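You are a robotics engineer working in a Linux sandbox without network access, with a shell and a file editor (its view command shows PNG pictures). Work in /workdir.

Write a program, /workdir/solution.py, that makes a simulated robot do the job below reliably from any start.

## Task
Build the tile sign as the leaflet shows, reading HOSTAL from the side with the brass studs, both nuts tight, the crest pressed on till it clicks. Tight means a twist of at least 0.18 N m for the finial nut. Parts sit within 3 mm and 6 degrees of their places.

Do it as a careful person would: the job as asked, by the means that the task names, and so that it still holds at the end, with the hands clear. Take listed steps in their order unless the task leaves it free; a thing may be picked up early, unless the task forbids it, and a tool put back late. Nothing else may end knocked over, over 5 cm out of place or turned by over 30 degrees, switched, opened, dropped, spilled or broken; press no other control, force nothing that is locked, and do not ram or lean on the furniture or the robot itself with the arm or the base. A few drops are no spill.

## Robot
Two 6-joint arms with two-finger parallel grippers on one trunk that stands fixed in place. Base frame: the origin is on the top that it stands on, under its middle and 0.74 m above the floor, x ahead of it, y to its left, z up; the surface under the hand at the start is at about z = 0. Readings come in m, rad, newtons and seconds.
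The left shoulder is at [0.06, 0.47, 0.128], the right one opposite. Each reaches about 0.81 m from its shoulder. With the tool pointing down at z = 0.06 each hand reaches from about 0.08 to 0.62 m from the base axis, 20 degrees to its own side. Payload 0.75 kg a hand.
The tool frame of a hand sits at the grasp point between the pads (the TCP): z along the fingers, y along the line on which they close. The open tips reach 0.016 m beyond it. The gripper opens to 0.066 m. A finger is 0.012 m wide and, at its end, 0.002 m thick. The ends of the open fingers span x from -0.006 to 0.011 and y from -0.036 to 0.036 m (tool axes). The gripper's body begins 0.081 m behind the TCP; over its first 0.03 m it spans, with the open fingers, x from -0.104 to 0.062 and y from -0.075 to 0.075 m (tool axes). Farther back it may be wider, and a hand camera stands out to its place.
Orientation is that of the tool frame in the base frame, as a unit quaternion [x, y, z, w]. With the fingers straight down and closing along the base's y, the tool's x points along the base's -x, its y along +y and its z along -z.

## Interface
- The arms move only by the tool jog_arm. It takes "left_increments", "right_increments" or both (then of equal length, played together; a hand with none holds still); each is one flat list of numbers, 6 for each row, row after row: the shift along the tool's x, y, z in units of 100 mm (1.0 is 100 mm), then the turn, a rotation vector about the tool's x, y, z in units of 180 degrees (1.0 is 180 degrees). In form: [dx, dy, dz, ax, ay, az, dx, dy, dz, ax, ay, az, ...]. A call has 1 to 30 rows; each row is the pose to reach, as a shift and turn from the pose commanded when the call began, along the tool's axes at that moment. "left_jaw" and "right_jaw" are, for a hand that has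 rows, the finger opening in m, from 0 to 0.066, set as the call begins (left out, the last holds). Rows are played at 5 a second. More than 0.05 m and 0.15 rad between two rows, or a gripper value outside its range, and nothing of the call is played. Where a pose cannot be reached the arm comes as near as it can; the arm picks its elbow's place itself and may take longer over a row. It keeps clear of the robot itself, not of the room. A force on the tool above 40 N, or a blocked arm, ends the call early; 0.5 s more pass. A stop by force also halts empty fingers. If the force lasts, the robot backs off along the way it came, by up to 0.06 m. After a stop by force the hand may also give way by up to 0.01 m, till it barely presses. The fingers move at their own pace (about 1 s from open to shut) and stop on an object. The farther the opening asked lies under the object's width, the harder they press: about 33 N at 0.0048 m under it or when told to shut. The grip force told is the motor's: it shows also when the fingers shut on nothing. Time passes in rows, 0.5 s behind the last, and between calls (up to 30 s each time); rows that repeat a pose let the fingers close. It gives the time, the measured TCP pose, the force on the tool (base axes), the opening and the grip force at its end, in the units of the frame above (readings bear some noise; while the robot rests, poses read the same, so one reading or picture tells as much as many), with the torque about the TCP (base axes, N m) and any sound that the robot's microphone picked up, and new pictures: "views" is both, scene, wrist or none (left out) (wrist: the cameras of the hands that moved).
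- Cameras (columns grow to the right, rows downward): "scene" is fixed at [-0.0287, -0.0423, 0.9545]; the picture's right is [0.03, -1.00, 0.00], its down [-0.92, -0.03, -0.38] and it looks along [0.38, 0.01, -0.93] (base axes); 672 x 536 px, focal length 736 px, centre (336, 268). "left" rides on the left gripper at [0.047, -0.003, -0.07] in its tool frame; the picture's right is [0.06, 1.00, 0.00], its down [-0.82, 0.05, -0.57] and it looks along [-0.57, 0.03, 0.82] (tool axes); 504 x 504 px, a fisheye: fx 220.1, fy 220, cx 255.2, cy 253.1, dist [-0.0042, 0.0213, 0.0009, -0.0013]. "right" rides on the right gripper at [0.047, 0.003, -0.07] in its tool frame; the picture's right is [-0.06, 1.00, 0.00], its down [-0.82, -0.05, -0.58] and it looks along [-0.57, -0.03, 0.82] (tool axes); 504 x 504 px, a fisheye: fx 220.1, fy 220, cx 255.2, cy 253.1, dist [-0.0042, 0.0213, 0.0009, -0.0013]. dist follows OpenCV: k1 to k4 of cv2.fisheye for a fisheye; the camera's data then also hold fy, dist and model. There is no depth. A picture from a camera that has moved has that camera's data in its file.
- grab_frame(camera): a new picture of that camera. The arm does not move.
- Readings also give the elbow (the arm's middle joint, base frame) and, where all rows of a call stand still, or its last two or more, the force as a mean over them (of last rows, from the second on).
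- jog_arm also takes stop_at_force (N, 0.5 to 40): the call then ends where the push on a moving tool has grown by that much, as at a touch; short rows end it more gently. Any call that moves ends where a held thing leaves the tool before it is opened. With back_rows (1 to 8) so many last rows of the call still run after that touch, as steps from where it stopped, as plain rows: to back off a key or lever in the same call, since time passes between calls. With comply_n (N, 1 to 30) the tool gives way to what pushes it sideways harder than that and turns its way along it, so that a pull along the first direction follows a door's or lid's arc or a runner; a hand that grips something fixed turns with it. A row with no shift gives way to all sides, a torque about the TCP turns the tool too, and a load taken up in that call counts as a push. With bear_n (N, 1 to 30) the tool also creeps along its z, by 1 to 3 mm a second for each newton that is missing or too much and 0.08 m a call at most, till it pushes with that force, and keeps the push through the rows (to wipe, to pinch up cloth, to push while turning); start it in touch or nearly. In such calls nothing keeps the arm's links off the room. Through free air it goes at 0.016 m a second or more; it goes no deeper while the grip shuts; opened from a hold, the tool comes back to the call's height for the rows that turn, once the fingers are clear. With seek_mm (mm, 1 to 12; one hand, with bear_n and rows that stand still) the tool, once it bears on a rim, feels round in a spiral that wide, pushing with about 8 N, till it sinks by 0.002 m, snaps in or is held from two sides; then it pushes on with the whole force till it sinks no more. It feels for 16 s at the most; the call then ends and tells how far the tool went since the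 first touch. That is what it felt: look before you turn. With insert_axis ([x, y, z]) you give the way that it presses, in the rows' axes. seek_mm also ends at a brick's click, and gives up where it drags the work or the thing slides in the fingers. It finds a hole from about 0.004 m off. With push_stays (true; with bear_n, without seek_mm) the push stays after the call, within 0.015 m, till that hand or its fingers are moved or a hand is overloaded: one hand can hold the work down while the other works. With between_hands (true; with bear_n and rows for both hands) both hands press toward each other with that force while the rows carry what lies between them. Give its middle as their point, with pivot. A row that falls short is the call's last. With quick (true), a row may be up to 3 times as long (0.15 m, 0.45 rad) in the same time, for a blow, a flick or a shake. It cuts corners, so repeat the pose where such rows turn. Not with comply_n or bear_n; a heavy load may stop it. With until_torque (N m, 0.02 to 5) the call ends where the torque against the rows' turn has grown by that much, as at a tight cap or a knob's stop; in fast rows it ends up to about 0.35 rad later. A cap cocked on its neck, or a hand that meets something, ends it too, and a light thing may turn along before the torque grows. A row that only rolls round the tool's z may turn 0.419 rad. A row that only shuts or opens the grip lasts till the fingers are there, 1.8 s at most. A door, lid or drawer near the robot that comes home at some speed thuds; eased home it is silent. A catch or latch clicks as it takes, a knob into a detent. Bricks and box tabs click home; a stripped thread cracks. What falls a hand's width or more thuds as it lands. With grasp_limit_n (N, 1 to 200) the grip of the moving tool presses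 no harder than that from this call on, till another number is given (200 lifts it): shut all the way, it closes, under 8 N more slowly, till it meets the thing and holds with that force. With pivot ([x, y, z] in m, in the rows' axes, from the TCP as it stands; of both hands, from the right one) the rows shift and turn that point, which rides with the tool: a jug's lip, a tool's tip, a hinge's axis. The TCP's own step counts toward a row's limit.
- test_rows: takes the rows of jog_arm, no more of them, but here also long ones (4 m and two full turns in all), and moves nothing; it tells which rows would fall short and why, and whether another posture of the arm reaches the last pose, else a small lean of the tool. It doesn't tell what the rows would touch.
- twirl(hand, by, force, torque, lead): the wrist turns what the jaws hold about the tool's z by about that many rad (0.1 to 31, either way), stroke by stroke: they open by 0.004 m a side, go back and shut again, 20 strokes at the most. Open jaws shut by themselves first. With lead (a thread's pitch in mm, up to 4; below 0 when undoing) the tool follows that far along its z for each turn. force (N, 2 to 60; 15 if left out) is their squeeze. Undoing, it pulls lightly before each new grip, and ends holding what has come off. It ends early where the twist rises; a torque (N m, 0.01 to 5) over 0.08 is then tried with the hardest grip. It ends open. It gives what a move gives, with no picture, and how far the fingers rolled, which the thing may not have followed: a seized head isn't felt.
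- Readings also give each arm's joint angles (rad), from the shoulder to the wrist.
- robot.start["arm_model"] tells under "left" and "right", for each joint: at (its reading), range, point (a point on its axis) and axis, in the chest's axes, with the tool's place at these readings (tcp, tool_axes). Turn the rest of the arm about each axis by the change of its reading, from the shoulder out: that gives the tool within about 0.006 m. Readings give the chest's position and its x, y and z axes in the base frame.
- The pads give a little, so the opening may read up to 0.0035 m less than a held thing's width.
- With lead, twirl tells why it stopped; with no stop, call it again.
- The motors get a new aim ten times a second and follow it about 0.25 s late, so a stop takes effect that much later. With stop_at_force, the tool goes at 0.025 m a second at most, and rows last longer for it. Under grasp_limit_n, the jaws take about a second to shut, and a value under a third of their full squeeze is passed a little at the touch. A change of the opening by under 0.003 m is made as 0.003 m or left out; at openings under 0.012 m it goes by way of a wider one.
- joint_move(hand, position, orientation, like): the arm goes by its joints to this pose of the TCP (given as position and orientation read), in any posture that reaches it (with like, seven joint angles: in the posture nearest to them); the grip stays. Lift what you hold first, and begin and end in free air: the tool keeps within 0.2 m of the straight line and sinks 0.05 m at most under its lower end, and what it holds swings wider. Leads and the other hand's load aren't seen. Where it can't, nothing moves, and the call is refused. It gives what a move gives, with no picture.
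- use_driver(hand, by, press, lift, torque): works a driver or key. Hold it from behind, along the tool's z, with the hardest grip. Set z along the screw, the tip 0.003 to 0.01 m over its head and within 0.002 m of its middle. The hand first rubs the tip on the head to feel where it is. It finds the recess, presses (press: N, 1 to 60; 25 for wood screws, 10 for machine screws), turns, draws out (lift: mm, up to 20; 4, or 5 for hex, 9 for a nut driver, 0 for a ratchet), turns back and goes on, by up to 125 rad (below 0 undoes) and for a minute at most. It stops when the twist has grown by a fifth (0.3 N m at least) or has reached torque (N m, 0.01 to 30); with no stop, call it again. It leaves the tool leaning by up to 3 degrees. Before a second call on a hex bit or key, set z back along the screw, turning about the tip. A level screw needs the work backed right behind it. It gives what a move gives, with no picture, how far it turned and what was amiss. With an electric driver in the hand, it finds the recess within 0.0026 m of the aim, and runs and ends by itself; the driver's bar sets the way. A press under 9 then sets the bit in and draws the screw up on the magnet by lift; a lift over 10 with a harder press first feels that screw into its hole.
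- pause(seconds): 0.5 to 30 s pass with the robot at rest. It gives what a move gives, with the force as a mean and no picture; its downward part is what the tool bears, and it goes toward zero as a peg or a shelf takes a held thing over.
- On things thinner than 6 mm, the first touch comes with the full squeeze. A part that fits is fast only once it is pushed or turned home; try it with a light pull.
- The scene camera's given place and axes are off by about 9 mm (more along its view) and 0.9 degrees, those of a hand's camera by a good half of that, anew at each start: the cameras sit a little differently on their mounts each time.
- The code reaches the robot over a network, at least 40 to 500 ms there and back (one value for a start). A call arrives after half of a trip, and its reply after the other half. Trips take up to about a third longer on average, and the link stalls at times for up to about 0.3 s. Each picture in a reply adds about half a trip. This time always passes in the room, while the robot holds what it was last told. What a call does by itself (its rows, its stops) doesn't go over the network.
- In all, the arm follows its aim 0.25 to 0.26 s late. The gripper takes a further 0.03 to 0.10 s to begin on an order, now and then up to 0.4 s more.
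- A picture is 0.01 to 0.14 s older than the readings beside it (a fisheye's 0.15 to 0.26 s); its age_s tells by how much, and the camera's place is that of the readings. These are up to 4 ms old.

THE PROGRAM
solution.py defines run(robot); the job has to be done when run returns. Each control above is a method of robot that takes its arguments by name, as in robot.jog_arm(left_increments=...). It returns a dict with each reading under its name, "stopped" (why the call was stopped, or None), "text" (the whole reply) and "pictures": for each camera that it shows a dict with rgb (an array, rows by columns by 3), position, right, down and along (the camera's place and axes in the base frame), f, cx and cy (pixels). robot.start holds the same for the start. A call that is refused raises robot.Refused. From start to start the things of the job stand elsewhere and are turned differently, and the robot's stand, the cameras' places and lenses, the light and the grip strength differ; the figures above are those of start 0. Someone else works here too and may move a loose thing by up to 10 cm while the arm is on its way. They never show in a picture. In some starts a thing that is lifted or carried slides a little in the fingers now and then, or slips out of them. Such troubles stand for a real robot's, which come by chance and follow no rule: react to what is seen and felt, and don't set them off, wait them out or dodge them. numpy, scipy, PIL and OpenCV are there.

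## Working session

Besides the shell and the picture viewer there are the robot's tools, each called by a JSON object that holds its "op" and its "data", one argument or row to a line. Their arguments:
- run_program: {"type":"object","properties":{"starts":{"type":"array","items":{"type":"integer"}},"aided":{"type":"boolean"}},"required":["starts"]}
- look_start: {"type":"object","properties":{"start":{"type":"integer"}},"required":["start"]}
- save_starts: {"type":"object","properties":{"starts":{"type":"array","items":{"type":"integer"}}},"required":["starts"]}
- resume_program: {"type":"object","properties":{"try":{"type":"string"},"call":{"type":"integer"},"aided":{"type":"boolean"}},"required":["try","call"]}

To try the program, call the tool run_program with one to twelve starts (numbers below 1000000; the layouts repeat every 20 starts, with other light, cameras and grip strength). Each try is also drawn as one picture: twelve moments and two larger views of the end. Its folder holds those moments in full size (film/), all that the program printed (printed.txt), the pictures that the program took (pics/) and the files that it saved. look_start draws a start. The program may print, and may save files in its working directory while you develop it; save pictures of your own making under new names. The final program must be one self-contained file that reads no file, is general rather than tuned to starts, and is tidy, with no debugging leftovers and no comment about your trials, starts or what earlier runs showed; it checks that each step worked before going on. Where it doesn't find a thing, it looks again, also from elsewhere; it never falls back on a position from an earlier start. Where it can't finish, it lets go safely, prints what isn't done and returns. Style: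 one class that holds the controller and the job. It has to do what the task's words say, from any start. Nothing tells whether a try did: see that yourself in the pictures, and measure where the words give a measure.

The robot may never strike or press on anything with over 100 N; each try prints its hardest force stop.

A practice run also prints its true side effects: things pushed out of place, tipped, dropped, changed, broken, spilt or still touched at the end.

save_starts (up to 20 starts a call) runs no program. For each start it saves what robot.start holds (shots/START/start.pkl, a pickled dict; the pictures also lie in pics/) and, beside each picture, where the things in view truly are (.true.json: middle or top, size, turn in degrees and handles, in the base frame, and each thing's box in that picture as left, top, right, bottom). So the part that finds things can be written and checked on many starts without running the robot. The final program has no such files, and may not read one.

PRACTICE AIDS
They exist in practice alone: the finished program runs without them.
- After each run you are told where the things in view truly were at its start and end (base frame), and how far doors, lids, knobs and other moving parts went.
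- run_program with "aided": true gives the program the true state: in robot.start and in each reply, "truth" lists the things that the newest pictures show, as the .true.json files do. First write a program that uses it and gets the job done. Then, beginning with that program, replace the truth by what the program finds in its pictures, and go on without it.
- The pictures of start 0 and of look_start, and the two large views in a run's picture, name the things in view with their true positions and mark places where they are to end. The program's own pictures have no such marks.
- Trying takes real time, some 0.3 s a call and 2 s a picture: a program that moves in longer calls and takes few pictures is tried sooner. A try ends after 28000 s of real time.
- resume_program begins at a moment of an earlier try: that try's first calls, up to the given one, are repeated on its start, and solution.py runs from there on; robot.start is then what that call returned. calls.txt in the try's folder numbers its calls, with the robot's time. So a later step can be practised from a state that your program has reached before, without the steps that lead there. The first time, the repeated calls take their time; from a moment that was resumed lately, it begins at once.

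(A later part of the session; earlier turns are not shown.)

```bash
cd /workdir; cat src/a_geo.py src/b_shapes.py src/c_grasps.py
```

```text
"""Builds the HOSTAL tile sign with two arms, guided by the hand cameras.

Every part is modelled as a few convex solids. Parts are found by their colours, and a Kalman
filter then fits their edges in each picture, learning the arms' joint errors as it goes. A
search over grasps picks the way to each part's place: directly, by way of the board, or from
hand to hand. Shapes are written in millimetres; everything else is in metres and radians.
"""
import functools
import heapq
import itertools
from types import SimpleNamespace as Record

import cv2
import numpy as np
from scipy.spatial import ConvexHull
from scipy.spatial.transform import Rotation

X, Y, Z = np.eye(3)
MM, DEG = 0.001, np.pi / 180


# ---------------------------------------------------------------------------------- geometry

def unit(vectors):
    return vectors / np.maximum(np.linalg.norm(vectors, axis=-1, keepdims=True), 1e-12)


def pose(position=(0, 0, 0), rotation=np.eye(3)):
    """One 4 x 4 pose, or a stack of them."""
    position = np.asarray(position, float)
    result = np.zeros(np.broadcast_shapes(position.shape[:-1], rotation.shape[:-2]) + (4, 4))
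    result[..., :3, :3], result[..., :3, 3], result[..., 3, 3] = rotation, position, 1
    return result


def turn(axis, angle=1.0):
    vectors = np.asarray(angle)[..., None] * axis
    matrices = Rotation.from_rotvec(vectors.reshape(-1, 3)).as_matrix()
    return pose(rotation=matrices.reshape(vectors.shape[:-1] + (3, 3)))


def inverse(frame):
    back = np.swapaxes(frame[..., :3, :3], -1, -2)
    return pose(-(back @ frame[..., :3, 3:])[..., 0], back)


def apply(frame, points):
    return points @ np.swapaxes(frame[..., :3, :3], -1, -2) + (
        frame[:3, 3] if frame.ndim == 2 else frame[..., None, :3, 3])


def nudge(frame, step):
    """Shifts a frame by step[:3] and turns it about its own origin by step[3:]."""
    return pose(frame[..., :3, 3] + step[..., :3], (turn(step[..., 3:]) @ frame)[..., :3, :3])


def difference(frame, start):
    """The step that nudges start onto frame."""
    rotation = frame[..., :3, :3] @ np.swapaxes(start[..., :3, :3], -1, -2)
    return np.concatenate([frame[..., :3, 3] - start[..., :3, 3],
                           Rotation.from_matrix(rotation).as_rotvec()], -1)


def tool_pose(position, along, across):
    """The tool frame with the fingers along one direction, closing nearly along another."""
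    along = unit(np.asarray(along, float))
    side = unit(np.cross(across, along))
    return pose(position, np.column_stack([side, np.cross(along, side), along]))


def project(lens, points):
    """Fisheye pixels of points given in the camera's frame."""
    radius = np.maximum(np.hypot(points[..., 0], points[..., 1]), 1e-9)
    angle = np.arctan2(radius, points[..., 2])
    scale = angle * distortion(lens, angle) / radius
    return points[..., :2] * scale[..., None] * lens.focus + lens.centre


def sight_lines(lens, pixels):
    """Unit directions, in the camera's frame, of fisheye pixels."""
    flat = (pixels - lens.centre) / lens.focus
    angle = radius = np.maximum(np.linalg.norm(flat, axis=-1, keepdims=True), 1e-9)
    for _ in range(5):
        angle = radius / distortion(lens, angle)
    return np.concatenate([flat * np.sin(angle) / radius, np.cos(angle)], -1)


def distortion(lens, angle):
    square = np.minimum(angle * angle, 2.2)
    k1, k2, k3, k4 = lens.terms
    return 1 + square * (k1 + square * (k2 + square * (k3 + square * k4)))


# -------------------------------------------------------------------------------------- arms

CHAIN = ((Z, (0, 0, 0)), (Y, (0.05955, 0, 0.3)), (Y, (0, 0, 0.3)),
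         (Z, (0, 0, 0)), (Y, (0, 0, 0)), (Z, (0, 0, 0.1998)))
LOWEST = np.array([-2.4, -1.6, 0.46, -2.75, 0.3, -2.92])
HIGHEST = np.array([2.4, 1.17, 2.85, 2.75, 2.1, 2.92])
FRICTION = np.array([5, 11.5, 5.5, 2, 2.5, 4.5]) / 1000   # how far each joint trails its command


def read_pose(reply, hand):
    return pose(reply[hand + '_position'], Rotation.from_quat(reply[hand + '_orientation']).as_matrix())


def links(shoulder, joints):
    """The frames from the shoulder to the tool; frame i lies on the axis of joint i."""
    frames = [pose(shoulder)]
    for (axis, reach), angle in zip(CHAIN, np.moveaxis(joints, -1, 0)):
        frames.append(frames[-1] @ turn(axis, angle) @ pose(reach))
    return frames


def joints_for(shoulder, tool):
    """Elbow-up joint angles for tool poses; out of reach gives a straight arm."""
    (ahead, _, up), fore, hand = CHAIN[1][1], CHAIN[2][1][2], CHAIN[5][1][2]
    upper, crook = np.hypot(ahead, up), np.arctan2(ahead, up)
    x, y, z = np.moveaxis(tool[..., :3, 3] - hand * tool[..., :3, 2] - shoulder, -1, 0)
    span, lean, heading = np.sqrt(x * x + y * y + z * z), np.arctan2(np.hypot(x, y), z), np.arctan2(y, x)
    first = lean - np.arccos(np.clip((upper**2 + span**2 - fore**2) / (2 * upper * span), -1, 1))
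    second = lean + np.arccos(np.clip((fore**2 + span**2 - upper**2) / (2 * fore * span), -1, 1))
    rest = inverse(turn(Z, heading) @ turn(Y, second)) @ tool
    return np.stack([heading, first - crook, second - first + crook,
                     np.arctan2(rest[..., 1, 2], rest[..., 0, 2]),
                     np.arccos(np.clip(rest[..., 2, 2], -1, 1)),
                     np.arctan2(rest[..., 2, 1], -rest[..., 2, 0])], -1)


def evenly(shoulder, path, pace):
    """Postures along a path, so spaced that the tool goes `pace` at most from one to the next."""
    tools = links(shoulder, path)[-1]
    steps = np.linalg.norm(difference(tools[1:], tools[:-1]).reshape(-1, 2, 3), axis=2)
    marks = np.r_[0, np.cumsum((steps * (1, 0.3)).max(1) + 1e-9)]
    wanted = np.linspace(0, marks[-1], int(marks[-1] / pace) + 2)
    return np.column_stack([np.interp(wanted, marks, angles) for angles in path.T])


def strain(joints):
    """How awkward a posture is; infinite beyond the joints' working range."""
    room = np.minimum(joints - LOWEST, HIGHEST - joints)
    cost = (np.maximum(1 - room / 0.35, 0) ** 2).sum(-1) + 0.03 * (joints[..., 3::2] ** 2).sum(-1)
    return np.where(room.min(-1) > 0, cost, np.inf)


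# ------------------------------------------------------------------------------------ shapes

PAINTS = dict(
    unknown=(0, 0, 0), room=(150, 180, 180), table=(182, 135, 86), board=(200, 192, 160),
    wood=(192, 158, 104), paper=(250, 248, 230), iron=(70, 66, 58), sheen=(105, 102, 93),
    hole=(35, 33, 28), steel=(205, 205, 195), brass=(180, 143, 42), cobalt=(75, 95, 170),
    glaze=(232, 228, 210), clay=(165, 120, 82), cream=(235, 222, 190), H=(75, 88, 160),
    O=(245, 212, 70), S=(85, 160, 75), T=(235, 138, 62), A=(205, 72, 55), L=(155, 105, 165))
MATT = ('table', 'board', 'wood', 'clay')
PAINT = {name: index for index, name in enumerate(PAINTS)}
COLOURS = np.array(list(PAINTS.values()), np.float32)

WORD = 'HOSTAL'
BOARD_TOP = 12 * MM
HOLDERS = ((5, 340), (55, -255), (5, -340), (-45, 255), (55, 255), (-45, -255))
PITCH, RAIL_TOP, POST_TOP, END_TOP, STUD_TOP, STUD_OUT = 56, 15, 73, 91.5, 109, 177
BAR_THICK, TENON_TOP, STEM_END = 6, 19, 41.5


def solid(corners, paint, faces=(), outlined=True):
    """A convex solid with samples of its edges and its skin; faces are (normal, other paint)."""
    corners = np.array(corners, float) * MM
    hull = ConvexHull(corners)
    planes, face = np.unique(hull.equations.round(7), axis=0, return_inverse=True)
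    face = face.ravel()
    paints = np.full(len(planes), PAINT[paint])
    for normal, other in faces:
        paints[planes[:, :3] @ normal > 0.99] = PAINT[other]
    edges = []
    for one, corner in np.ndindex(hull.neighbors.shape):
        sides = face[[one, hull.neighbors[one, corner]]]
        if sides[0] < sides[1]:
            start, end = corners[np.delete(hull.simplices[one], corner)]
            count = min(int(np.linalg.norm(end - start) / 0.0025) + 1, 110)
            edges += [(start + (end - start) * (k + 0.5) / count, unit(end - start), *planes[sides, :3])
                      for k in range(count)]
    triangles = corners[hull.simplices]
    areas = np.linalg.norm(np.cross(*(triangles[:, 1:] - triangles[:, :1]).swapaxes(0, 1)), axis=1) / 2
    count = int(np.clip(hull.area / 3e-5, 60, 700))
    chosen = np.searchsorted(np.cumsum(areas) / areas.sum(), (np.arange(count) + 0.5) / count)
    mix = np.random.default_rng(0).dirichlet(np.ones(3), count)
    skin = np.column_stack([np.einsum('nk,nkc->nc', mix, triangles[chosen]), planes[face[chosen], :3],
                            np.full(count, hull.area / count), paints[face[chosen]]])
    centre = (corners.min(0) + corners.max(0)) / 2
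    return Record(corners=corners, planes=planes, paints=paints, edges=np.array(edges), skin=skin,
                  centre=centre, radius=np.linalg.norm(corners - centre, axis=1).max(),
                  outlined=outlined and paint != 'unknown')


def box(x, y, z, paint, **options):
    return solid(list(itertools.product(x, y, z)), paint, **options)


def iron(x, y, z, **options):
    return box(x, y, z, 'iron', faces=[(Z, 'sheen')], **options)


def lathe(profile, paint, at=(0, 0, 0), axis=2, sides=24, **options):
    """A round solid from (radius, height) pairs."""
    angles = np.arange(sides) * 2 * np.pi / sides
    grow = 2 / (1 + np.cos(np.pi / sides))
    corners = [(grow * radius * np.cos(angle), grow * radius * np.sin(angle), height)
               for radius, height in profile for angle in angles]
    return solid(np.roll(corners, axis + 1, axis=1) + at, paint, **options)


def ball(radius, paint, at, sides=12):
    angles = np.linspace(0, np.pi, sides // 2 + 1)
    return lathe(list(zip(radius * np.sin(angles), radius * np.cos(angles))), paint, at, sides=sides)


def shape(*solids):
    """Solids joined into one rigid shape."""
    sizes = [len(each.planes) for each in solids]
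    body = Record(solids=solids, planes=np.vstack([each.planes for each in solids]),
                  starts=np.cumsum([0] + sizes[:-1]),
                  centres=np.array([each.centre for each in solids]),
                  radii=np.array([each.radius for each in solids]),
                  corners=np.vstack([each.corners for each in solids]),
                  edges=np.vstack([each.edges[:None if each.outlined else 0] for each in solids]))
    skin = np.vstack([each.skin for each in solids])
    body.skin = skin[distance(body, skin[:, :3] + 2e-5 * skin[:, 3:6]) > 0]
    points = np.vstack([body.corners] + [each.edges[:, 0] for each in solids] + [body.skin[:, :3]])
    body.points = points[np.unique(points // (4 * MM), axis=0, return_index=True)[1]]
    return body


def distance(body, points):
    """How far points lie outside a shape, a little less than true near its corners."""
    heights = points @ body.planes[:, :3].T + body.planes[:, 3]
    return np.maximum.reduceat(heights, body.starts, axis=1).min(1)


def gap(body, frame, points):
    """The least distance from a shape to points, counted up to 5 cm."""
    local = apply(inverse(frame), points)
    near = ((local > body.corners.min(0) - 0.05) & (local < body.corners.max(0) + 0.05)).all(1)
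    return distance(body, local[near]).min(initial=0.05) if near.any() else 0.05


def board_shape():
    holders = [box((x - 8.7, x + 8.7), (y - 29.6, y + 29.6), (12, 25.3), 'wood') for x, y in HOLDERS]
    rests = [box((-128, -82), (y - 5, y + 5), (12, 22), 'wood') for y in (-110, 110)]
    body = shape(box((-165, 165), (-420, 420), (0, 12), 'clay', faces=[(Z, 'board')]), *holders, *rests)
    body.points = body.points[body.points[:, 2] > BOARD_TOP + MM]
    return body


def leaflet_shape():
    corners = [(x, y, z) for x, z in ((-96, 0), (0, 265), (96, 0)) for y in (-210, 210)]
    return shape(solid(corners, 'paper'))


def stand_shape():
    """The brass studs are on the -x side, and the word runs toward -y."""
    solids = [iron((-34.8, 34.8), (-191.8, 191.8), (0, 6.8)), iron((-7.4, 7.4), (-183.8, 183.8), (6.8, RAIL_TOP))]
    flanges = ((-7.4, -5.3), (5.3, 7.4))
    for y in PITCH * np.arange(-2, 3):
        solids += [iron(x, (y - 6, y + 6), (RAIL_TOP, POST_TOP)) for x in flanges]
        solids.append(iron((-5.3, 5.3), (y - 2.4, y + 2.4), (RAIL_TOP, 66), outlined=False))
    for end in (-1, 1):
        solids += [iron(x, (end * 162, end * 175), (RAIL_TOP, END_TOP)) for x in flanges]
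        solids += [iron((-7.4, 7.4), (end * 175, end * 183.8), (RAIL_TOP, END_TOP)),
                   iron((-5.3, 5.3), (end * 165.6, end * 175), (RAIL_TOP, 84), outlined=False),
                   lathe(((2.8, END_TOP), (2.8, STUD_TOP)), 'steel', (0, end * STUD_OUT, 0), sides=12)]
    return shape(*solids, *[ball(3, 'brass', (-25, y, 6.8), sides=8) for y in (-140, 0, 140)])


def bar_shape():
    holes = [lathe(((3.8, 5), (3.8, BAR_THICK + 0.05)), 'hole', (0, y, 0), sides=16)
             for y in (-STUD_OUT, STUD_OUT)]
    return shape(iron((-10, 10), (-190, 190), (0, BAR_THICK)),
                 iron((-2.5, 2.5), (-5, 5), (BAR_THICK, TENON_TOP)), *holes)


def tile_shape(letter):
    """The letter is on the -x face, inside a border of the tile's own colour."""
    return shape(box((-4, 4), (-24.9, 24.9), (0, 75), 'glaze', faces=[(X, 'clay')]),
                 box((-4.03, -3), (-24.3, 24.3), (0.7, 74.3), letter),
                 box((-4.06, -3), (-18, 18), (7, 68), 'cream'))


def nut_shape():
    return shape(lathe(((13, 0), (13, 13)), 'brass'),
                 lathe(((6, 13), (6, 17)), 'brass', sides=12, outlined=False),
                 ball(7.2, 'brass', (0, 0, 23), sides=16))


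def crest_shape():
    """The flower is on the -x face; the origin is the middle of the disc."""
    rings = ((25.3, 'glaze'), (24.3, 'cobalt'), (21.8, 'glaze'), (19, 'cobalt'), (9.3, 'T'))
    return shape(lathe(((26.2, -5.5), (26.2, 5.5)), 'cobalt', axis=0, sides=40),
                 lathe(((11.2, -STEM_END), (11.2, -23.5)), 'cobalt'),
                 *[lathe(((radius, -5.53 - 0.03 * layer), (radius, -5)), paint, axis=0, sides=40, outlined=radius > 20)
                   for layer, (radius, paint) in enumerate(rings)])


def robot_shape(shoulders):
    """The arms' feet and the camera pole between them."""
    solids = [lathe(((60, 0), (60, 900)), 'unknown', sides=8)]
    for x, y, z in np.array(shoulders) / MM:
        solids += [lathe(((120, 0), (120, 14)), 'unknown', (x, y, 0), sides=8),
                   lathe(((75, 0), (75, z - 40)), 'unknown', (x, y, 0), sides=8)]
    return shape(*solids)


@functools.lru_cache(maxsize=None)
def hand_shape(opening_mm):
    solids = [box((-40, 42), (-78, 78), (-112, -78), 'unknown'),
              box((40, 66), (-12, 12), (-110, -65), 'unknown'),
              box((-106, -40), (-25, 25), (-152, -98), 'unknown'),
              box((-40, 42), (-40, 40), (-235, -112), 'unknown')]
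    tip, knuckle, root = (-2.5, 8.5, 2, 16), (-21, 20, 24, -34), (-32, 32, 26, -55)
    for side in (-1, 1):
        for sections in ((tip, knuckle), (knuckle, root, (-32, 32, 26, -80))):
            solids.append(solid([(x, side * (opening_mm / 2 + y), z) for back, front, thick, z in sections
                                 for x in (back, front) for y in (0, thick)], 'unknown'))
    return shape(*solids)


LIMB = shape(box((-35, 35), (-35, 35), (-330, 0), 'unknown'))

# The fingers' outline in the hand's own camera: ends (x, y from the inner face, z) and span used.
FINGER_OUTLINE = (((17.6, 24.1, -34.1), (7.8, 2, 15.2), np.linspace(0.25, 0.96, 30)),
                  ((8.1, 0, 15.95), (-2.1, 0, 15.95), np.linspace(0.15, 0.85, 10)),
                  ((-2.1, 0, 15.95), (-28.1, 7.25, -55.1), np.linspace(0.04, 0.85, 40)))


# ---------------------------------------------------------------------------------- pictures

def cast(scene, eye, directions):
    """Depth, paint and shaded colour of what each ray meets among (shape, pose) pairs."""
    depth = eye[2] / np.maximum(-directions[:, 2], 1e-3)
    ground = eye[:2] + depth[:, None] * directions[:, :2]
    on_table = (np.abs(ground - (0.3, 0)) < (0.42, 0.6)).all(1)
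    paint = np.where(on_table, PAINT['table'], PAINT['room'])
    upward = np.ones(len(directions))
    for body, frame in scene:
        origin, local = apply(inverse(frame), eye), directions @ frame[:3, :3]
        toward = body.centres - origin
        near = (toward @ local.T) ** 2 > ((toward ** 2).sum(1) - body.radii ** 2)[:, None]
        for each, passing in zip(body.solids, near):
            rays = np.flatnonzero(passing)
            if len(rays):
                slope = local[rays] @ each.planes[:, :3].T + 1e-12
                crossing = -(each.planes[:, :3] @ origin + each.planes[:, 3]) / slope
                entering = np.where(slope < 0, crossing, -np.inf)
                entry, face = entering.max(1), entering.argmax(1)
                hit = (entry > 0) & (entry < np.where(slope > 0, crossing, np.inf).min(1)) & (entry < depth[rays])
                rays, face = rays[hit], face[hit]
                depth[rays], paint[rays] = entry[hit], each.paints[face]
                upward[rays] = each.planes[face, :3] @ frame[2, :3]
    return depth, paint, shaded(paint, upward)


def shaded(paint, upward):
    return COLOURS[paint] * (0.78 + 0.22 * np.clip(upward, -0.5, 1))[..., None]


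def sample(image, pixels):
    """Reads an image between its pixels; outside it reads zero."""
    grid = pixels.reshape(len(pixels), -1, 2).astype(np.float32)
    return cv2.remap(image, grid, None, cv2.INTER_LINEAR).reshape(pixels.shape[:-1] + image.shape[2:])


def tint(colour):
    """Colour coordinates in which hue counts for more than brightness."""
    red, green, blue = np.moveaxis(np.asarray(colour, np.float32), -1, 0)
    total = red + green + blue + 20
    return np.stack([(red - green) / total, (green - blue) / total, 0.08 * np.log(total)], -1)


def misfits(image):
    """For each paint, how far each pixel's colour lies from it, glare on glossy paints allowed for."""
    tints, layers = tint(image), []
    for name, colour in zip(PAINTS, COLOURS):
        shades = [0.9 * colour + glare * (190 - 0.9 * colour) for glare in ((0, 0.15) if name in MATT else (0, 0.25, 0.5))]
        layers.append(np.min([cv2.transform((tints - tint(shade)) ** 2, np.ones((1, 3))) for shade in shades], axis=0))
    return np.sqrt(layers).astype(np.float16)


def search_edges(image, free, edges, reach):
    """Looks across each expected edge for its step in colour: the offsets, and which were found.

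    The part of a step that a shadow could also make counts for less.
    """
    span = np.ceil(reach.max()) + 1.5
    offsets = np.arange(-span, span + 0.1, 0.5)
    lines = edges.pixels[:, None] + offsets[:, None] * edges.normals[:, None]
    along = edges.normals[:, None, ::-1] * (1, -1)
    colours = sum(sample(image, lines + side * along) for side in (-1, 0, 1)) / 3
    filters = unit(edges.steps - 0.75 * (edges.steps * edges.hues).sum(1, keepdims=True) * edges.hues)
    strength = (edges.steps * filters).sum(1)
    level = np.einsum('nsc,nc->ns', colours, filters / strength[:, None])
    rise = (level[:, 4:] - level[:, :-4] + 0.5 * (level[:, 3:-1] - level[:, 1:-3])) / 1.3
    before, here, after, offsets = rise[:, :-2], rise[:, 1:-1], rise[:, 2:], offsets[3:-3]
    peaks = (here >= before) & (here > after) & (np.abs(offsets) <= reach[:, None])
    peaks &= sample(free, lines[:, 3:-3]) > 0.99
    merit = np.where(peaks, np.minimum(here, 1) * np.exp(-0.5 * (offsets / reach[:, None]) ** 2), -1)
    best = np.arange(len(merit)), merit.argmax(1)
    bend = np.minimum(before[best] - 2 * here[best] + after[best], -1e-6)
    found = (merit[best] > 0) & (here[best] > 0.2) & (here[best] * strength > 6)
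    return np.where(found, offsets[best[1]] + 0.25 * (before[best] - after[best]) / bend, 0), found


# ------------------------------------------------------------------------------------ grasps

def pinches(point, along, across, width, depth, cost, final, aside=3):
    """Two grasps of a point `depth` short of the fingertips, with the camera on either side.

    A final grasp is one with which the part can be fitted to the sign.
    """
    return [Record(pose=tool_pose(np.multiply(point, MM), along, flip * across) @ pose(
        np.array([-aside, 0, depth - 16]) * MM), width=width * MM, cost=cost, final=final) for flip in (1, -1)]


def slanted(axis, degrees):
    """Straight down, turned about an axis."""
    return apply(turn(axis, degrees * DEG), -Z)


def tile_grasps():
    grasps = []
    pads = ((0, 63), (11, 63), (-11, 63), (12, 45), (-12, 45), (12, 25), (-12, 25), (0, 12))
    for (y, z), tilt in itertools.product(pads, range(-180, 180, 15)):
        inward = slanted(X, tilt) @ unit(np.array([0, -y, 37.5 - z]))
        if inward > 0.4:
            grasps += pinches((0, y, z), slanted(X, tilt), X, 8, 10, 0.5 * (1 - inward) + abs(y) / 100, z > 60)
    for z, tilt in itertools.product((18, 37, 57), (-120, -90, -60, 60, 90, 120)):
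        grasps += pinches((0, 0, z), slanted(Y, tilt), Y, 49.8, 2, 0.5, False)
    return grasps


def bar_grasps():
    return [grasp for y, tilt in itertools.product((0, -20, 20), (0, -15, 15, -30, 30))
            for grasp in pinches((0, y, 3), slanted(X, tilt), X, 20, 7, abs(y) / 20 + abs(tilt) / 30, True)]


def nut_grasps():
    grasps = []
    for spin, tilt in itertools.product(turn(Z, np.arange(12) * 30 * DEG), (0, 30, 45, 60, 90, 116, 135)):
        grasps += pinches((0, 0, 7), apply(spin, slanted(Y, tilt)), apply(spin, Y), 26,
                          np.interp(tilt, (0, 45, 90), (5, 2.5, 6)), 0, tilt == 0, aside=3 * (tilt > 0))
    return grasps


def crest_grasps():
    grasps = []
    for tilt, spin in itertools.product(range(-135, 136, 15), (0, -30, 30, -60, 60)):
        about = turn(X, spin * DEG)
        grasps += pinches((0, 0, 0), apply(about, slanted(Y, tilt)), apply(about, Y), 52.4, 3.5,
                          abs(spin) / 60, spin == 0 and abs(tilt) <= 60)
    for spin in (0, -30, 30):
        grasps += pinches(-14 * slanted(X, spin), slanted(X, spin), X, 11, 9, abs(spin) / 60, True)
    return grasps
```

```bash
cd /workdir; cat src/d_see.py
```

```text
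class SignBuilder:
    """The controller and the job.

    A step that goes wrong raises RuntimeError; the part is then looked for and tried anew.
    """

    def __init__(self, robot):
        self.robot = robot
        self.random = np.random.default_rng(0)
        self.doubt = np.zeros((0, 0))   # covariance of all that the filter estimates
        self.arms = [self.new_arm(name) for name in ('left', 'right')]
        self.robot_body = robot_shape([arm.shoulder for arm in self.arms])
        self.spare_slots = self.new_slots([0] * 7)
        self.views = []
        self.things = []
        upright, on_edge = [pose()], [turn(X, angle * DEG) for angle in (0, 90, -90)]
        self.board = self.new_thing('board', board_shape(), 'board', upright)
        self.leaflet = self.new_thing('leaflet', leaflet_shape(), 'paper', upright)
        self.stand = self.new_thing('stand', stand_shape(), 'sheen', upright)
        self.bar = self.new_thing('bar', bar_shape(), 'sheen', upright, bar_grasps())
        self.tiles = [self.new_thing(letter, tile_shape(letter), letter,
                                     [turn(Y, 90 * DEG), turn(Y, -90 * DEG)] + on_edge, tile_grasps())
                      for letter in WORD]
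        self.crest = self.new_thing('crest', crest_shape(), 'cobalt', [turn(Y, 97 * DEG), turn(Y, -97 * DEG)],
                                    crest_grasps())
        self.nuts = [self.new_thing(name, nut_shape(), 'brass', [pose(), turn(Y, 116 * DEG)], nut_grasps())
                     for name in ('first nut', 'second nut')]
        self.take_readings(robot.start)

    # ------------------------------------------------------------------------ what is believed

    def new_slots(self, spread):
        """Makes room in the filter for quantities with this uncertainty."""
        known = len(self.doubt)
        self.doubt = np.pad(self.doubt, (0, len(spread)))
        self.doubt[known:, known:] = np.diag(np.square(spread))
        return np.arange(known, len(self.doubt))

    def new_arm(self, name):
        start = self.robot.start
        model, picture = start['arm_model'][name], start['pictures'][name]
        mirror = model['axis'][0][2]
        arm = Record(name=name, parent=None, side=-mirror, signs=np.array([mirror, 1, 1, mirror, 1, mirror]),
                     shoulder=np.add(start['chest position'], model['point'][1]),
                     slots=self.new_slots([0.03] * 6), offset=np.zeros(6), joints=None, opening=0,
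                     aim=None, width=0, droop=np.zeros(6), heading=np.zeros(6), synced=False, holding=None)
        tool = read_pose(start, name)
        axes = Rotation.from_matrix(np.column_stack([picture[key] for key in ('right', 'down', 'along')]))
        lens = Record(focus=np.array([picture['f'], picture['fy']]), terms=picture['dist'],
                      centre=np.array([picture['cx'], picture['cy']]) - 0.5)
        arm.camera = Record(parent=arm, pose=inverse(tool) @ pose(picture['position'], axes.as_matrix()),
                            slots=self.new_slots([4 * MM] * 3 + [0.5 * DEG] * 3 + [0.3]),
                            lens=lens, gain=np.ones(3), bloom=0.4)
        return arm

    def new_thing(self, name, body, paint, rests, grasps=()):
        thing = Record(name=name, shape=body, paint=paint, rests=rests, grasps=grasps, parent=None, pose=None,
                       slots=self.new_slots([0] * 6), samples=0, support=0.0)
        self.things.append(thing)
        return thing

    def known(self):
        return [thing for thing in self.things if thing.pose is not None]

    def frame(self, item):
        """The believed pose, in the base frame, of a tool, a camera or a thing."""
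        if item is None:
            return pose()
        if hasattr(item, 'shoulder'):
            return links(item.shoulder, item.joints + item.offset)[-1]
        return self.frame(item.parent) @ item.pose

    def sensitivity(self, item):
        """The twist, about the base's origin, that each filter slot gives an item."""
        if item is None:
            return np.zeros((6, len(self.doubt)))
        twists = self.sensitivity(item.parent)
        if hasattr(item, 'shoulder'):
            for slot, (axis, _), frame in zip(item.slots, CHAIN, links(item.shoulder, item.joints + item.offset)):
                spin = frame[:3, :3] @ axis
                twists[:, slot] = np.r_[np.cross(frame[:3, 3], spin), spin]
        else:
            axes = self.frame(item.parent)[:3, :3]
            twists[:3, item.slots[:6]] = np.hstack([axes, np.cross(self.frame(item)[:3, 3], axes.T).T])
            twists[3:, item.slots[3:6]] = axes
        return twists

    def put(self, thing, parent, frame, shift_mm, turn_deg):
        """Believes from now on that the thing rides on the parent, at about this base-frame pose."""
        thing.parent, thing.pose = parent, inverse(self.frame(parent)) @ frame
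        self.doubt[thing.slots] = self.doubt[:, thing.slots] = 0
        self.unsettle(thing, shift_mm, turn_deg)

    def unsettle(self, thing, shift_mm, turn_deg):
        """Allows for a small move of the thing, along and about its parent's axes."""
        spread = np.r_[np.ones(3) * shift_mm * MM, np.ones(3) * turn_deg * DEG]
        self.doubt[thing.slots, thing.slots] += spread ** 2

    def loosen(self, thing, shift_mm):
        """Allows for a resting thing's slide by that much, and for a matching turn."""
        size = np.linalg.norm(np.ptp(thing.shape.corners, axis=0)) / 3
        self.unsettle(thing, shift_mm * np.array([1, 1, 0.3]), shift_mm * MM / size / DEG * np.array([0.3, 0.3, 1]))

    def take_readings(self, reply):
        for arm in self.arms:
            joints = joints_for(arm.shoulder, read_pose(reply, arm.name))
            if arm.joints is not None:
                travel = np.abs(joints - arm.joints).sum()
                self.doubt[arm.slots, arm.slots] += 0.003 ** 2 * travel + min(travel, 0.0007) ** 2
            arm.joints, arm.opening = joints, reply[arm.name + '_opening']
        return reply

    def other(self, arm):
        return self.arms[arm is self.arms[0]]

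    def floor(self, points):
        """The height of the board or the table under points."""
        if self.board.pose is None:
            return np.zeros(points.shape[:-1])
        local = apply(inverse(self.board.pose), points)
        return BOARD_TOP * (np.abs(local[..., :2]) < self.board.shape.corners[:, :2].max(0)).all(-1)

    def arm_parts(self, arm):
        """The hand, forearm and upper arm as (shape, pose) pairs."""
        frames = links(arm.shoulder, arm.joints + arm.offset)
        return [(hand_shape(round(arm.opening / MM)), frames[-1]), (LIMB, frames[3]), (LIMB, frames[2])]

    def scene(self, view, without=None):
        """All that a view may show, as (shape, pose) pairs."""
        return [(thing.shape, self.frame(thing)) for thing in self.known() if thing is not without] + view.robot

    # --------------------------------------------------------------------------------- seeing

    def look(self, arm):
        """Takes a picture with a hand's camera and corrects all beliefs by it."""
        picture, camera = self.robot.grab_frame(camera=arm.name)['pictures'][arm.name], arm.camera
        view = Record(arm=arm, camera=camera, image=picture['rgb'].astype(np.float32), misfit=None)
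        if arm.holding is None and arm.opening > 0.05:
            view.free = np.ones(view.image.shape[:2], np.float32)
            self.refine(view, lambda: self.finger_edges(arm))
        view.robot = [(self.robot_body, pose())] + self.arm_parts(arm)[:1] + self.arm_parts(self.other(arm))
        _, paint, colour = self.render(view)
        view.free = self.open_area(view, paint)
        board = (paint == PAINT['board']) & (view.free[1::3, 1::3] > 0)
        if board.sum() > 300:
            camera.gain = np.median(colour[board] / (view.image[1::3, 1::3][board] + 1), axis=0)
        view.image *= camera.gain.astype(np.float32)
        anchor = None
        if self.board.pose is not None:
            for thing in self.known():
                self.unsettle(thing, 0.05, 0.02)
            self.judge(self.refine(view, lambda: self.thing_edges(view, self.known())))
            anchor = self.board
        view.camera = Record(parent=anchor, pose=inverse(self.frame(anchor)) @ self.frame(camera),
                             slots=self.spare_slots, lens=camera.lens, bloom=camera.bloom)
        self.views = self.views[-11:] + [view]
        return view

    def render(self, view, without=None):
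        """What every third pixel should show: depth, paint and colour."""
        rows, columns = np.indices(view.image.shape[:2])[:, 1::3, 1::3]
        lines = sight_lines(view.camera.lens, np.column_stack([columns.ravel(), rows.ravel()]))
        eye = self.frame(view.camera)
        layers = cast(self.scene(view, without), eye[:3, 3], lines @ eye[:3, :3].T)
        return [layer.reshape(rows.shape + layer.shape[1:]) for layer in layers]

    @staticmethod
    def open_area(view, paint):
        """The pixels within the lens's circle that do not show the robot."""
        height, width = view.image.shape[:2]
        free = cv2.erode((paint != PAINT['unknown']).astype(np.float32), np.ones((3, 3)))
        rows, columns = np.indices((height, width))
        return cv2.resize(free, (width, height), interpolation=cv2.INTER_NEAREST) * (
            np.hypot(rows - height / 2, columns - width / 2) < 0.484 * width)

    def in_picture(self, camera, points, tangents):
        """Pixels of edge points, and the edges' normals there."""
        to_camera = inverse(self.frame(camera))
        pixels = project(camera.lens, apply(to_camera, points))
        along = unit(project(camera.lens, apply(to_camera, points + 1e-4 * tangents)) - pixels)
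        return pixels, along[:, ::-1] * (-1, 1)

    def finger_edges(self, arm):
        """The open fingers' outline, which tells how the camera sits on the hand."""
        points, tangents = [], []
        for side, (start, end, shares) in itertools.product((-1, 1), FINGER_OUTLINE):
            start, end = (np.array([start, end]) * MM + Y * arm.opening / 2) * (1, side, 1)
            points.append(start + shares[:, None] * (end - start))
            tangents.append(np.tile(side * unit(end - start), (len(shares), 1)))
        tool = self.frame(arm)
        points = apply(tool, np.vstack(points))
        pixels, normals = self.in_picture(arm.camera, points, np.vstack(tangents) @ tool[:3, :3].T)
        return Record(owners=[arm], owner=np.zeros(len(points), int), points=points, pixels=pixels,
                      normals=normals, steps=np.tile((70.0, 60, 50), (len(points), 1)), hues=np.zeros(3), glow=0)

    def thing_edges(self, view, things):
        """Samples of the things' edges that should show, each with its expected step in colour."""
        camera, scene = self.frame(view.camera), self.scene(view)
        eye = camera[:3, 3]
        edges = np.vstack([thing.shape.edges @ frame[:3, :3].T + np.outer((1, 0, 0, 0), frame[:3, 3])
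                           for thing, frame in zip(things, map(self.frame, things))])
        owner = np.repeat(np.arange(len(things)), [len(thing.shape.edges) for thing in things])
        facing = np.einsum('nkc,nc->nk', edges[:, 2:], eye - edges[:, 0]) > 0
        sharp = (edges[:, 2] * edges[:, 3]).sum(1) < 0.6
        kept = np.flatnonzero((facing[:, 0] != facing[:, 1]) | (facing[:, 0] & sharp))
        pixels, normals = self.in_picture(view.camera, edges[kept, 0], edges[kept, 1])
        shown = sample(view.free, pixels) > 0.99
        lines = edges[kept[shown], 0] - eye
        shown[shown] = cast(scene, eye, unit(lines))[0] > np.linalg.norm(lines, axis=1) - 0.4 * MM
        kept, pixels, normals = kept[shown], pixels[shown], normals[shown]
        cells = np.column_stack([pixels // 2.5, np.arctan2(*normals.T) % np.pi // 0.8, owner[kept]])
        apart = np.unique(cells, axis=0, return_index=True)[1]
        kept, pixels, normals = kept[apart], pixels[apart], normals[apart]
        beside = pixels + np.array([-1.6, -0.35, 0.35, 1.6])[:, None, None] * normals
        _, paint, colour = cast(scene, eye, sight_lines(view.camera.lens, beside.reshape(-1, 2)) @ camera[:3, :3].T)
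        colour = colour.reshape(4, -1, 3)
        outer, step, other = np.linalg.norm(np.diff(colour, axis=0), axis=2)
        clean = (step > 22) & (outer + other < 0.5 * step) & (paint.reshape(4, -1) != PAINT['unknown']).all(0)
        behind, ahead = colour[1:3, clean]
        return Record(owners=things, owner=owner[kept[clean]], points=edges[kept[clean], 0], pixels=pixels[clean],
                      normals=normals[clean], steps=ahead - behind, hues=unit(ahead + behind),
                      glow=(behind - ahead).sum(1) / (behind + ahead).sum(1))

    def edge_slopes(self, camera, edges):
        """How each filter slot moves each edge sample along its normal, in pixels."""
        frame = self.frame(camera)
        local = apply(inverse(frame), edges.points)
        moved = project(camera.lens, local + 1e-6 * frame[:3, None, :3])
        pull = ((moved - edges.pixels) * edges.normals).sum(-1).T / 1e-6
        wrench = np.hstack([pull, np.cross(edges.points, pull)])
        slopes = -wrench @ self.sensitivity(camera)
        for index, owner in enumerate(edges.owners):
            slopes[edges.owner == index] += wrench[edges.owner == index] @ self.sensitivity(owner)
        slopes[:, camera.slots[6]] = edges.glow
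        return slopes

    def refine(self, view, expected_edges):
        """An iterated, robust Kalman update by the edges of one picture, searched ever more narrowly."""
        camera, total = view.camera, np.zeros(len(self.doubt))
        posterior = self.doubt
        for narrowing in 0.6 ** np.arange(9):
            edges = expected_edges()
            edges.fitting = np.zeros(len(edges.owner), bool)
            if len(edges.owner) < 8:
                break
            slopes = self.edge_slopes(camera, edges)
            spread = np.sqrt(np.maximum(((slopes @ self.doubt) * slopes).sum(1), 0))
            reach = np.maximum(np.minimum(3 * spread, 70) * narrowing, 2.5)
            offsets, found = search_edges(view.image, view.free, edges, reach)
            offsets = offsets - camera.bloom * edges.glow + slopes @ total
            trust = found * np.minimum(1, 50 / np.bincount(edges.owner)[edges.owner]) / (0.16 * reach) ** 2
            estimate = total
            for width in (0.7, 0.5, 0.35, 0.25, 0.25):
                weights = trust / (1 + ((offsets - slopes @ estimate) / (width * reach)) ** 2) ** 2
                weighted = slopes.T * weights
                posterior = np.linalg.solve(np.eye(len(total)) + self.doubt @ weighted @ slopes, self.doubt)
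                estimate = posterior @ weighted @ offsets
            edges.fitting = found & (np.abs(offsets - slopes @ estimate) < 0.9)
            step, total = estimate - total, estimate
            self.correct(step, camera)
            if reach.max() < 4 and np.abs(slopes @ step).max() < 0.7:
                break
        self.doubt = (posterior + posterior.T) / 2
        return edges

    def correct(self, step, camera):
        for arm in self.arms:
            arm.offset = arm.offset + step[arm.slots]
        cameras = {id(each): each for each in (camera, self.arms[0].camera, self.arms[1].camera)}.values()
        for each in cameras:
            each.bloom += step[each.slots[6]]
        for item in [*self.known(), *cameras]:
            item.pose = nudge(item.pose, step[item.slots[:6]])

    @staticmethod
    def judge(edges):
        """Notes for each thing how many edge samples should show, and what share of them does."""
        for index, thing in enumerate(edges.owners):
            fitting = edges.fitting[edges.owner == index]
            thing.samples, thing.support = len(fitting), fitting.sum() / max(len(fitting), 1)

    # -------------------------------------------------------------------------------- finding

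    def evidence(self, view, thing):
        """Per paint and pixel: how much better that paint explains it than the other things do."""
        if view.misfit is None:
            view.misfit = misfits(view.image)
        depth, paint, _ = self.render(view, without=thing)
        enlarge = functools.partial(cv2.resize, dsize=view.free.shape[::-1], interpolation=cv2.INTER_NEAREST)
        rivals = [PAINT[letter] for letter in WORD if thing.name in WORD and letter != thing.name]
        explained = view.misfit[rivals].min(0, initial=1).astype(np.float32) + 0.02
        for index in np.unique(paint):
            around = enlarge(cv2.dilate((paint == index).astype(np.uint8), np.ones((3, 3)))) > 0
            explained[around] = np.minimum(explained[around], view.misfit[index][around])
        usable = view.free * enlarge((paint != PAINT['room']).astype(np.uint8))
        gains = np.zeros(view.misfit.shape, np.float32)
        for index in np.unique(thing.shape.skin[:, 7]).astype(int):
            misfit = view.misfit[index].astype(np.float32)
            gains[index] = usable * np.clip(2 * (explained - misfit) / (explained + misfit + 0.02), -0.5, 1)
        return Record(gains=gains, usable=usable, depth=enlarge(depth), view=view,
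                      camera=self.frame(view.camera), lens=view.camera.lens)

    @staticmethod
    def merit(skin, frames, clues):
        """For each pose: the evidence summed over the skin in view, and the amount of that skin."""
        points, paints = apply(frames, skin[:, :3]), skin[:, 7].astype(int)
        normals = skin[:, 3:6] @ np.swapaxes(frames[:, :3, :3], 1, 2)
        total = seen = 0
        for clue in clues:
            lines = points - clue.camera[:3, 3]
            depth = np.sqrt(np.einsum('nkc,nkc->nk', lines, lines))
            pixels = project(clue.lens, lines @ clue.camera[:3, :3]).round().astype(int)
            column, row = np.moveaxis(pixels.clip(0, len(clue.usable) - 1), -1, 0)
            weight = np.maximum(-np.einsum('nkc,nkc->nk', lines, normals) / depth, 0) / np.maximum(depth, 0.15)
            weight *= clue.usable[row, column] * (clue.depth[row, column] > depth - 0.01)
            total, seen = total + (weight * clue.gains[paints, row, column]).sum(1), seen + weight.sum(1)
        return total, seen

    def place_board(self):
        """Believes the board to lie where its outline takes in most of the board-coloured pixels."""
        self.board.pose, spots, gains = None, [], []
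        for view in self.views:
            clue = self.evidence(view, self.board)
            rows, columns = 5 * np.argwhere(clue.usable[::5, ::5]).T
            lines = sight_lines(clue.lens, np.column_stack([columns, rows])) @ clue.camera[:3, :3].T
            spots.append(clue.camera[:3, 3] + lines * (BOARD_TOP - clue.camera[2, 3]) / lines[:, 2:])
            gains.append(clue.gains[PAINT['board'], rows, columns])
        spots, gains, half = np.vstack(spots), np.concatenate(gains), self.board.shape.corners[:, :2].max(0)
        best = pose(0.35 * X)
        for spread in np.geomspace(0.1, 0.005, 6):
            frames = np.r_[[best], nudge(best, self.random.normal(size=(150, 6)) * spread * (0.5, 1, 0, 0, 0, 0.7))]
            best = frames[np.argmax((np.abs(apply(inverse(frames), spots)[..., :2]) < half).all(-1) @ gains)]
        self.put(self.board, None, best, (30, 30, 0.3), (0.1, 0.1, 5))

    def resting(self, thing, frames):
        """The poses lowered or raised onto the board or the table, the bar's onto its rests."""
        frames = frames.copy()
        ground = self.floor(frames[:, :3, 3])
        if thing is self.bar:
            ground += 10 * MM * (np.abs(apply(inverse(self.board.pose), frames[:, :3, 3])[:, 0] + 0.105) < 0.025)
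        frames[:, 2, 3] = ground - (frames[:, 2, :3] @ thing.shape.corners.T).min(1)
        return frames

    def search(self, thing, rest, clues):
        """The pose, among those that rest in a given way, that the pictures' colours favour."""
        skin = thing.shape.skin
        skin = skin[(skin[:, 7] != PAINT['cream']) & (skin[:, 3:6] @ rest[2, :3] > -0.5)]
        skin = self.random.choice(skin, 250, p=skin[:, 6] / skin[:, 6].sum())
        paint = PAINT[thing.paint] if (skin[:, 7] == PAINT[thing.paint]).any() else PAINT['clay']
        sightings = [np.r_[-Z, 0.3 * X + Z, 1e-6]]
        for clue in clues:
            rows, columns = np.nonzero(cv2.blur(clue.gains[paint], (3, 3)) > 0.2)
            lines = sight_lines(clue.lens, np.column_stack([columns, rows])) @ clue.camera[:3, :3].T
            sightings.append(np.column_stack([lines, np.tile(clue.camera[:3, 3], (len(lines), 1)),
                                              clue.gains[paint, rows, columns] ** 3 * (lines[:, 2] < -0.2)]))
        sightings = np.vstack(sightings)
        chances = np.maximum(sightings[:, 6], 0)
        lines, eyes = np.split(self.random.choice(sightings[:, :6], 800, p=chances / chances.sum()), 2, axis=1)
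        swing = 0.3 if thing is self.leaflet else np.pi
        frames = self.resting(thing, pose(0.3 * X) @ turn(Z, self.random.uniform(-swing, swing, len(lines))) @ rest)
        spots = apply(frames, self.random.choice(skin[skin[:, 7] == paint, None, :3], len(lines)))[:, 0]
        frames[:, :3, 3] += eyes + lines * (spots[:, 2:] - eyes[:, 2:]) / lines[:, 2:] - spots
        frames = self.resting(thing, frames)
        size = np.linalg.norm(np.ptp(apply(rest, thing.shape.corners), axis=0)[:2]) / 3
        for spread in np.geomspace(0.005 + size / 5, MM, 9):
            best = frames[np.argsort(-self.merit(skin, frames, clues)[0])[:12]]
            steps = self.random.normal(size=(120, 6)) * spread * (1, 1, 0, 0, 0, 1 / size)
            frames = np.vstack([best, self.resting(thing, nudge(np.tile(best, (10, 1, 1)), steps))])
        return frames[np.argmax(self.merit(skin, frames, clues)[0])]

    def colour_match(self, thing, frame, clues):
        """How well the pictures show the thing's telling colours at a pose, from -0.5 to 1."""
        skin = thing.shape.skin
        skin = skin[np.isin(skin[:, 7], (PAINT[thing.paint], PAINT['clay']))]
        total, seen = self.merit(skin, frame[None], clues)
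        return total[0] / (seen[0] + 0.1 * len(skin))

    def try_pose(self, thing, frame, views):
        """Fits the thing's edges in kept views, from a pose on; gives the samples that fit, and all."""
        self.put(thing, self.board, frame, 0, 0)
        self.loosen(thing, 4)
        fitting = []
        for view in views * 2:
            kept = view.camera.pose
            self.doubt[self.spare_slots] = self.doubt[:, self.spare_slots] = 0
            self.doubt[self.spare_slots[:6], self.spare_slots[:6]] = np.repeat((0.7 * MM, 0.1 * DEG), 3) ** 2
            self.loosen(thing, 0.8)
            fitting.append(self.refine(view, lambda: self.thing_edges(view, [thing])).fitting)
            view.camera.pose = kept
        fitting = np.concatenate(fitting[len(views):])
        return fitting.sum(), len(fitting)

    def proposals(self, thing, clues):
        """Groups of poses that the colours suggest: a tile's likeliest holder first, then anywhere."""
        if thing.name in WORD:
            holders = [self.board.pose @ pose((x * MM, y * MM, BOARD_TOP)) @ turn(Z, yaw)
                       for x, y in HOLDERS for yaw in (0, np.pi)]
            yield [max(holders, key=lambda frame: self.colour_match(thing, frame, clues))]
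        frames = []
        for rest in thing.rests:
            frame = self.search(thing, rest, clues)
            centre = pose(apply(frame, thing.shape.skin[:, :3].mean(0)))
            twins = 8 if thing.paint == 'brass' and rest[2, 2] < 0 else 2
            frames += list(centre @ turn(Z, np.arange(twins) * 2 * np.pi / twins) @ inverse(centre) @ frame)
        yield frames

    def find(self, thing, views):
        """Searches pictures for a thing that stands or lies somewhere; tells whether it was found.

        Colours propose poses, and the one whose edges fit best is taken.
        """
        thing.pose, results = None, []
        clues = [self.evidence(view, thing) for view in views]
        for frames in self.proposals(thing, clues):
            for frame in frames:
                if self.colour_match(thing, frame, clues) > 0.05:
                    shown = [self.merit(thing.shape.skin, frame[None], [clue])[1][0] for clue in clues]
                    fitting, samples = self.try_pose(thing, frame, [views[k] for k in np.argsort(shown)[::-1][:4]])
                    match = self.colour_match(thing, self.frame(thing), clues)
                    if match > 0.15 and fitting > 0.4 * samples + 12:
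                        results.append(((fitting - 0.3 * samples) * match ** 0.5, self.frame(thing)))
                    self.note(thing.name, self.frame(thing)[:3, 3], self.frame(thing)[2, :3], fitting, samples, round(match, 2))
            thing.pose = None
            if results:
                self.put(thing, self.board, max(results, key=lambda result: result[0])[1], 0, 0)
                self.loosen(thing, 2)
                return True
        return False

    def note(self, *words):
        pass
```

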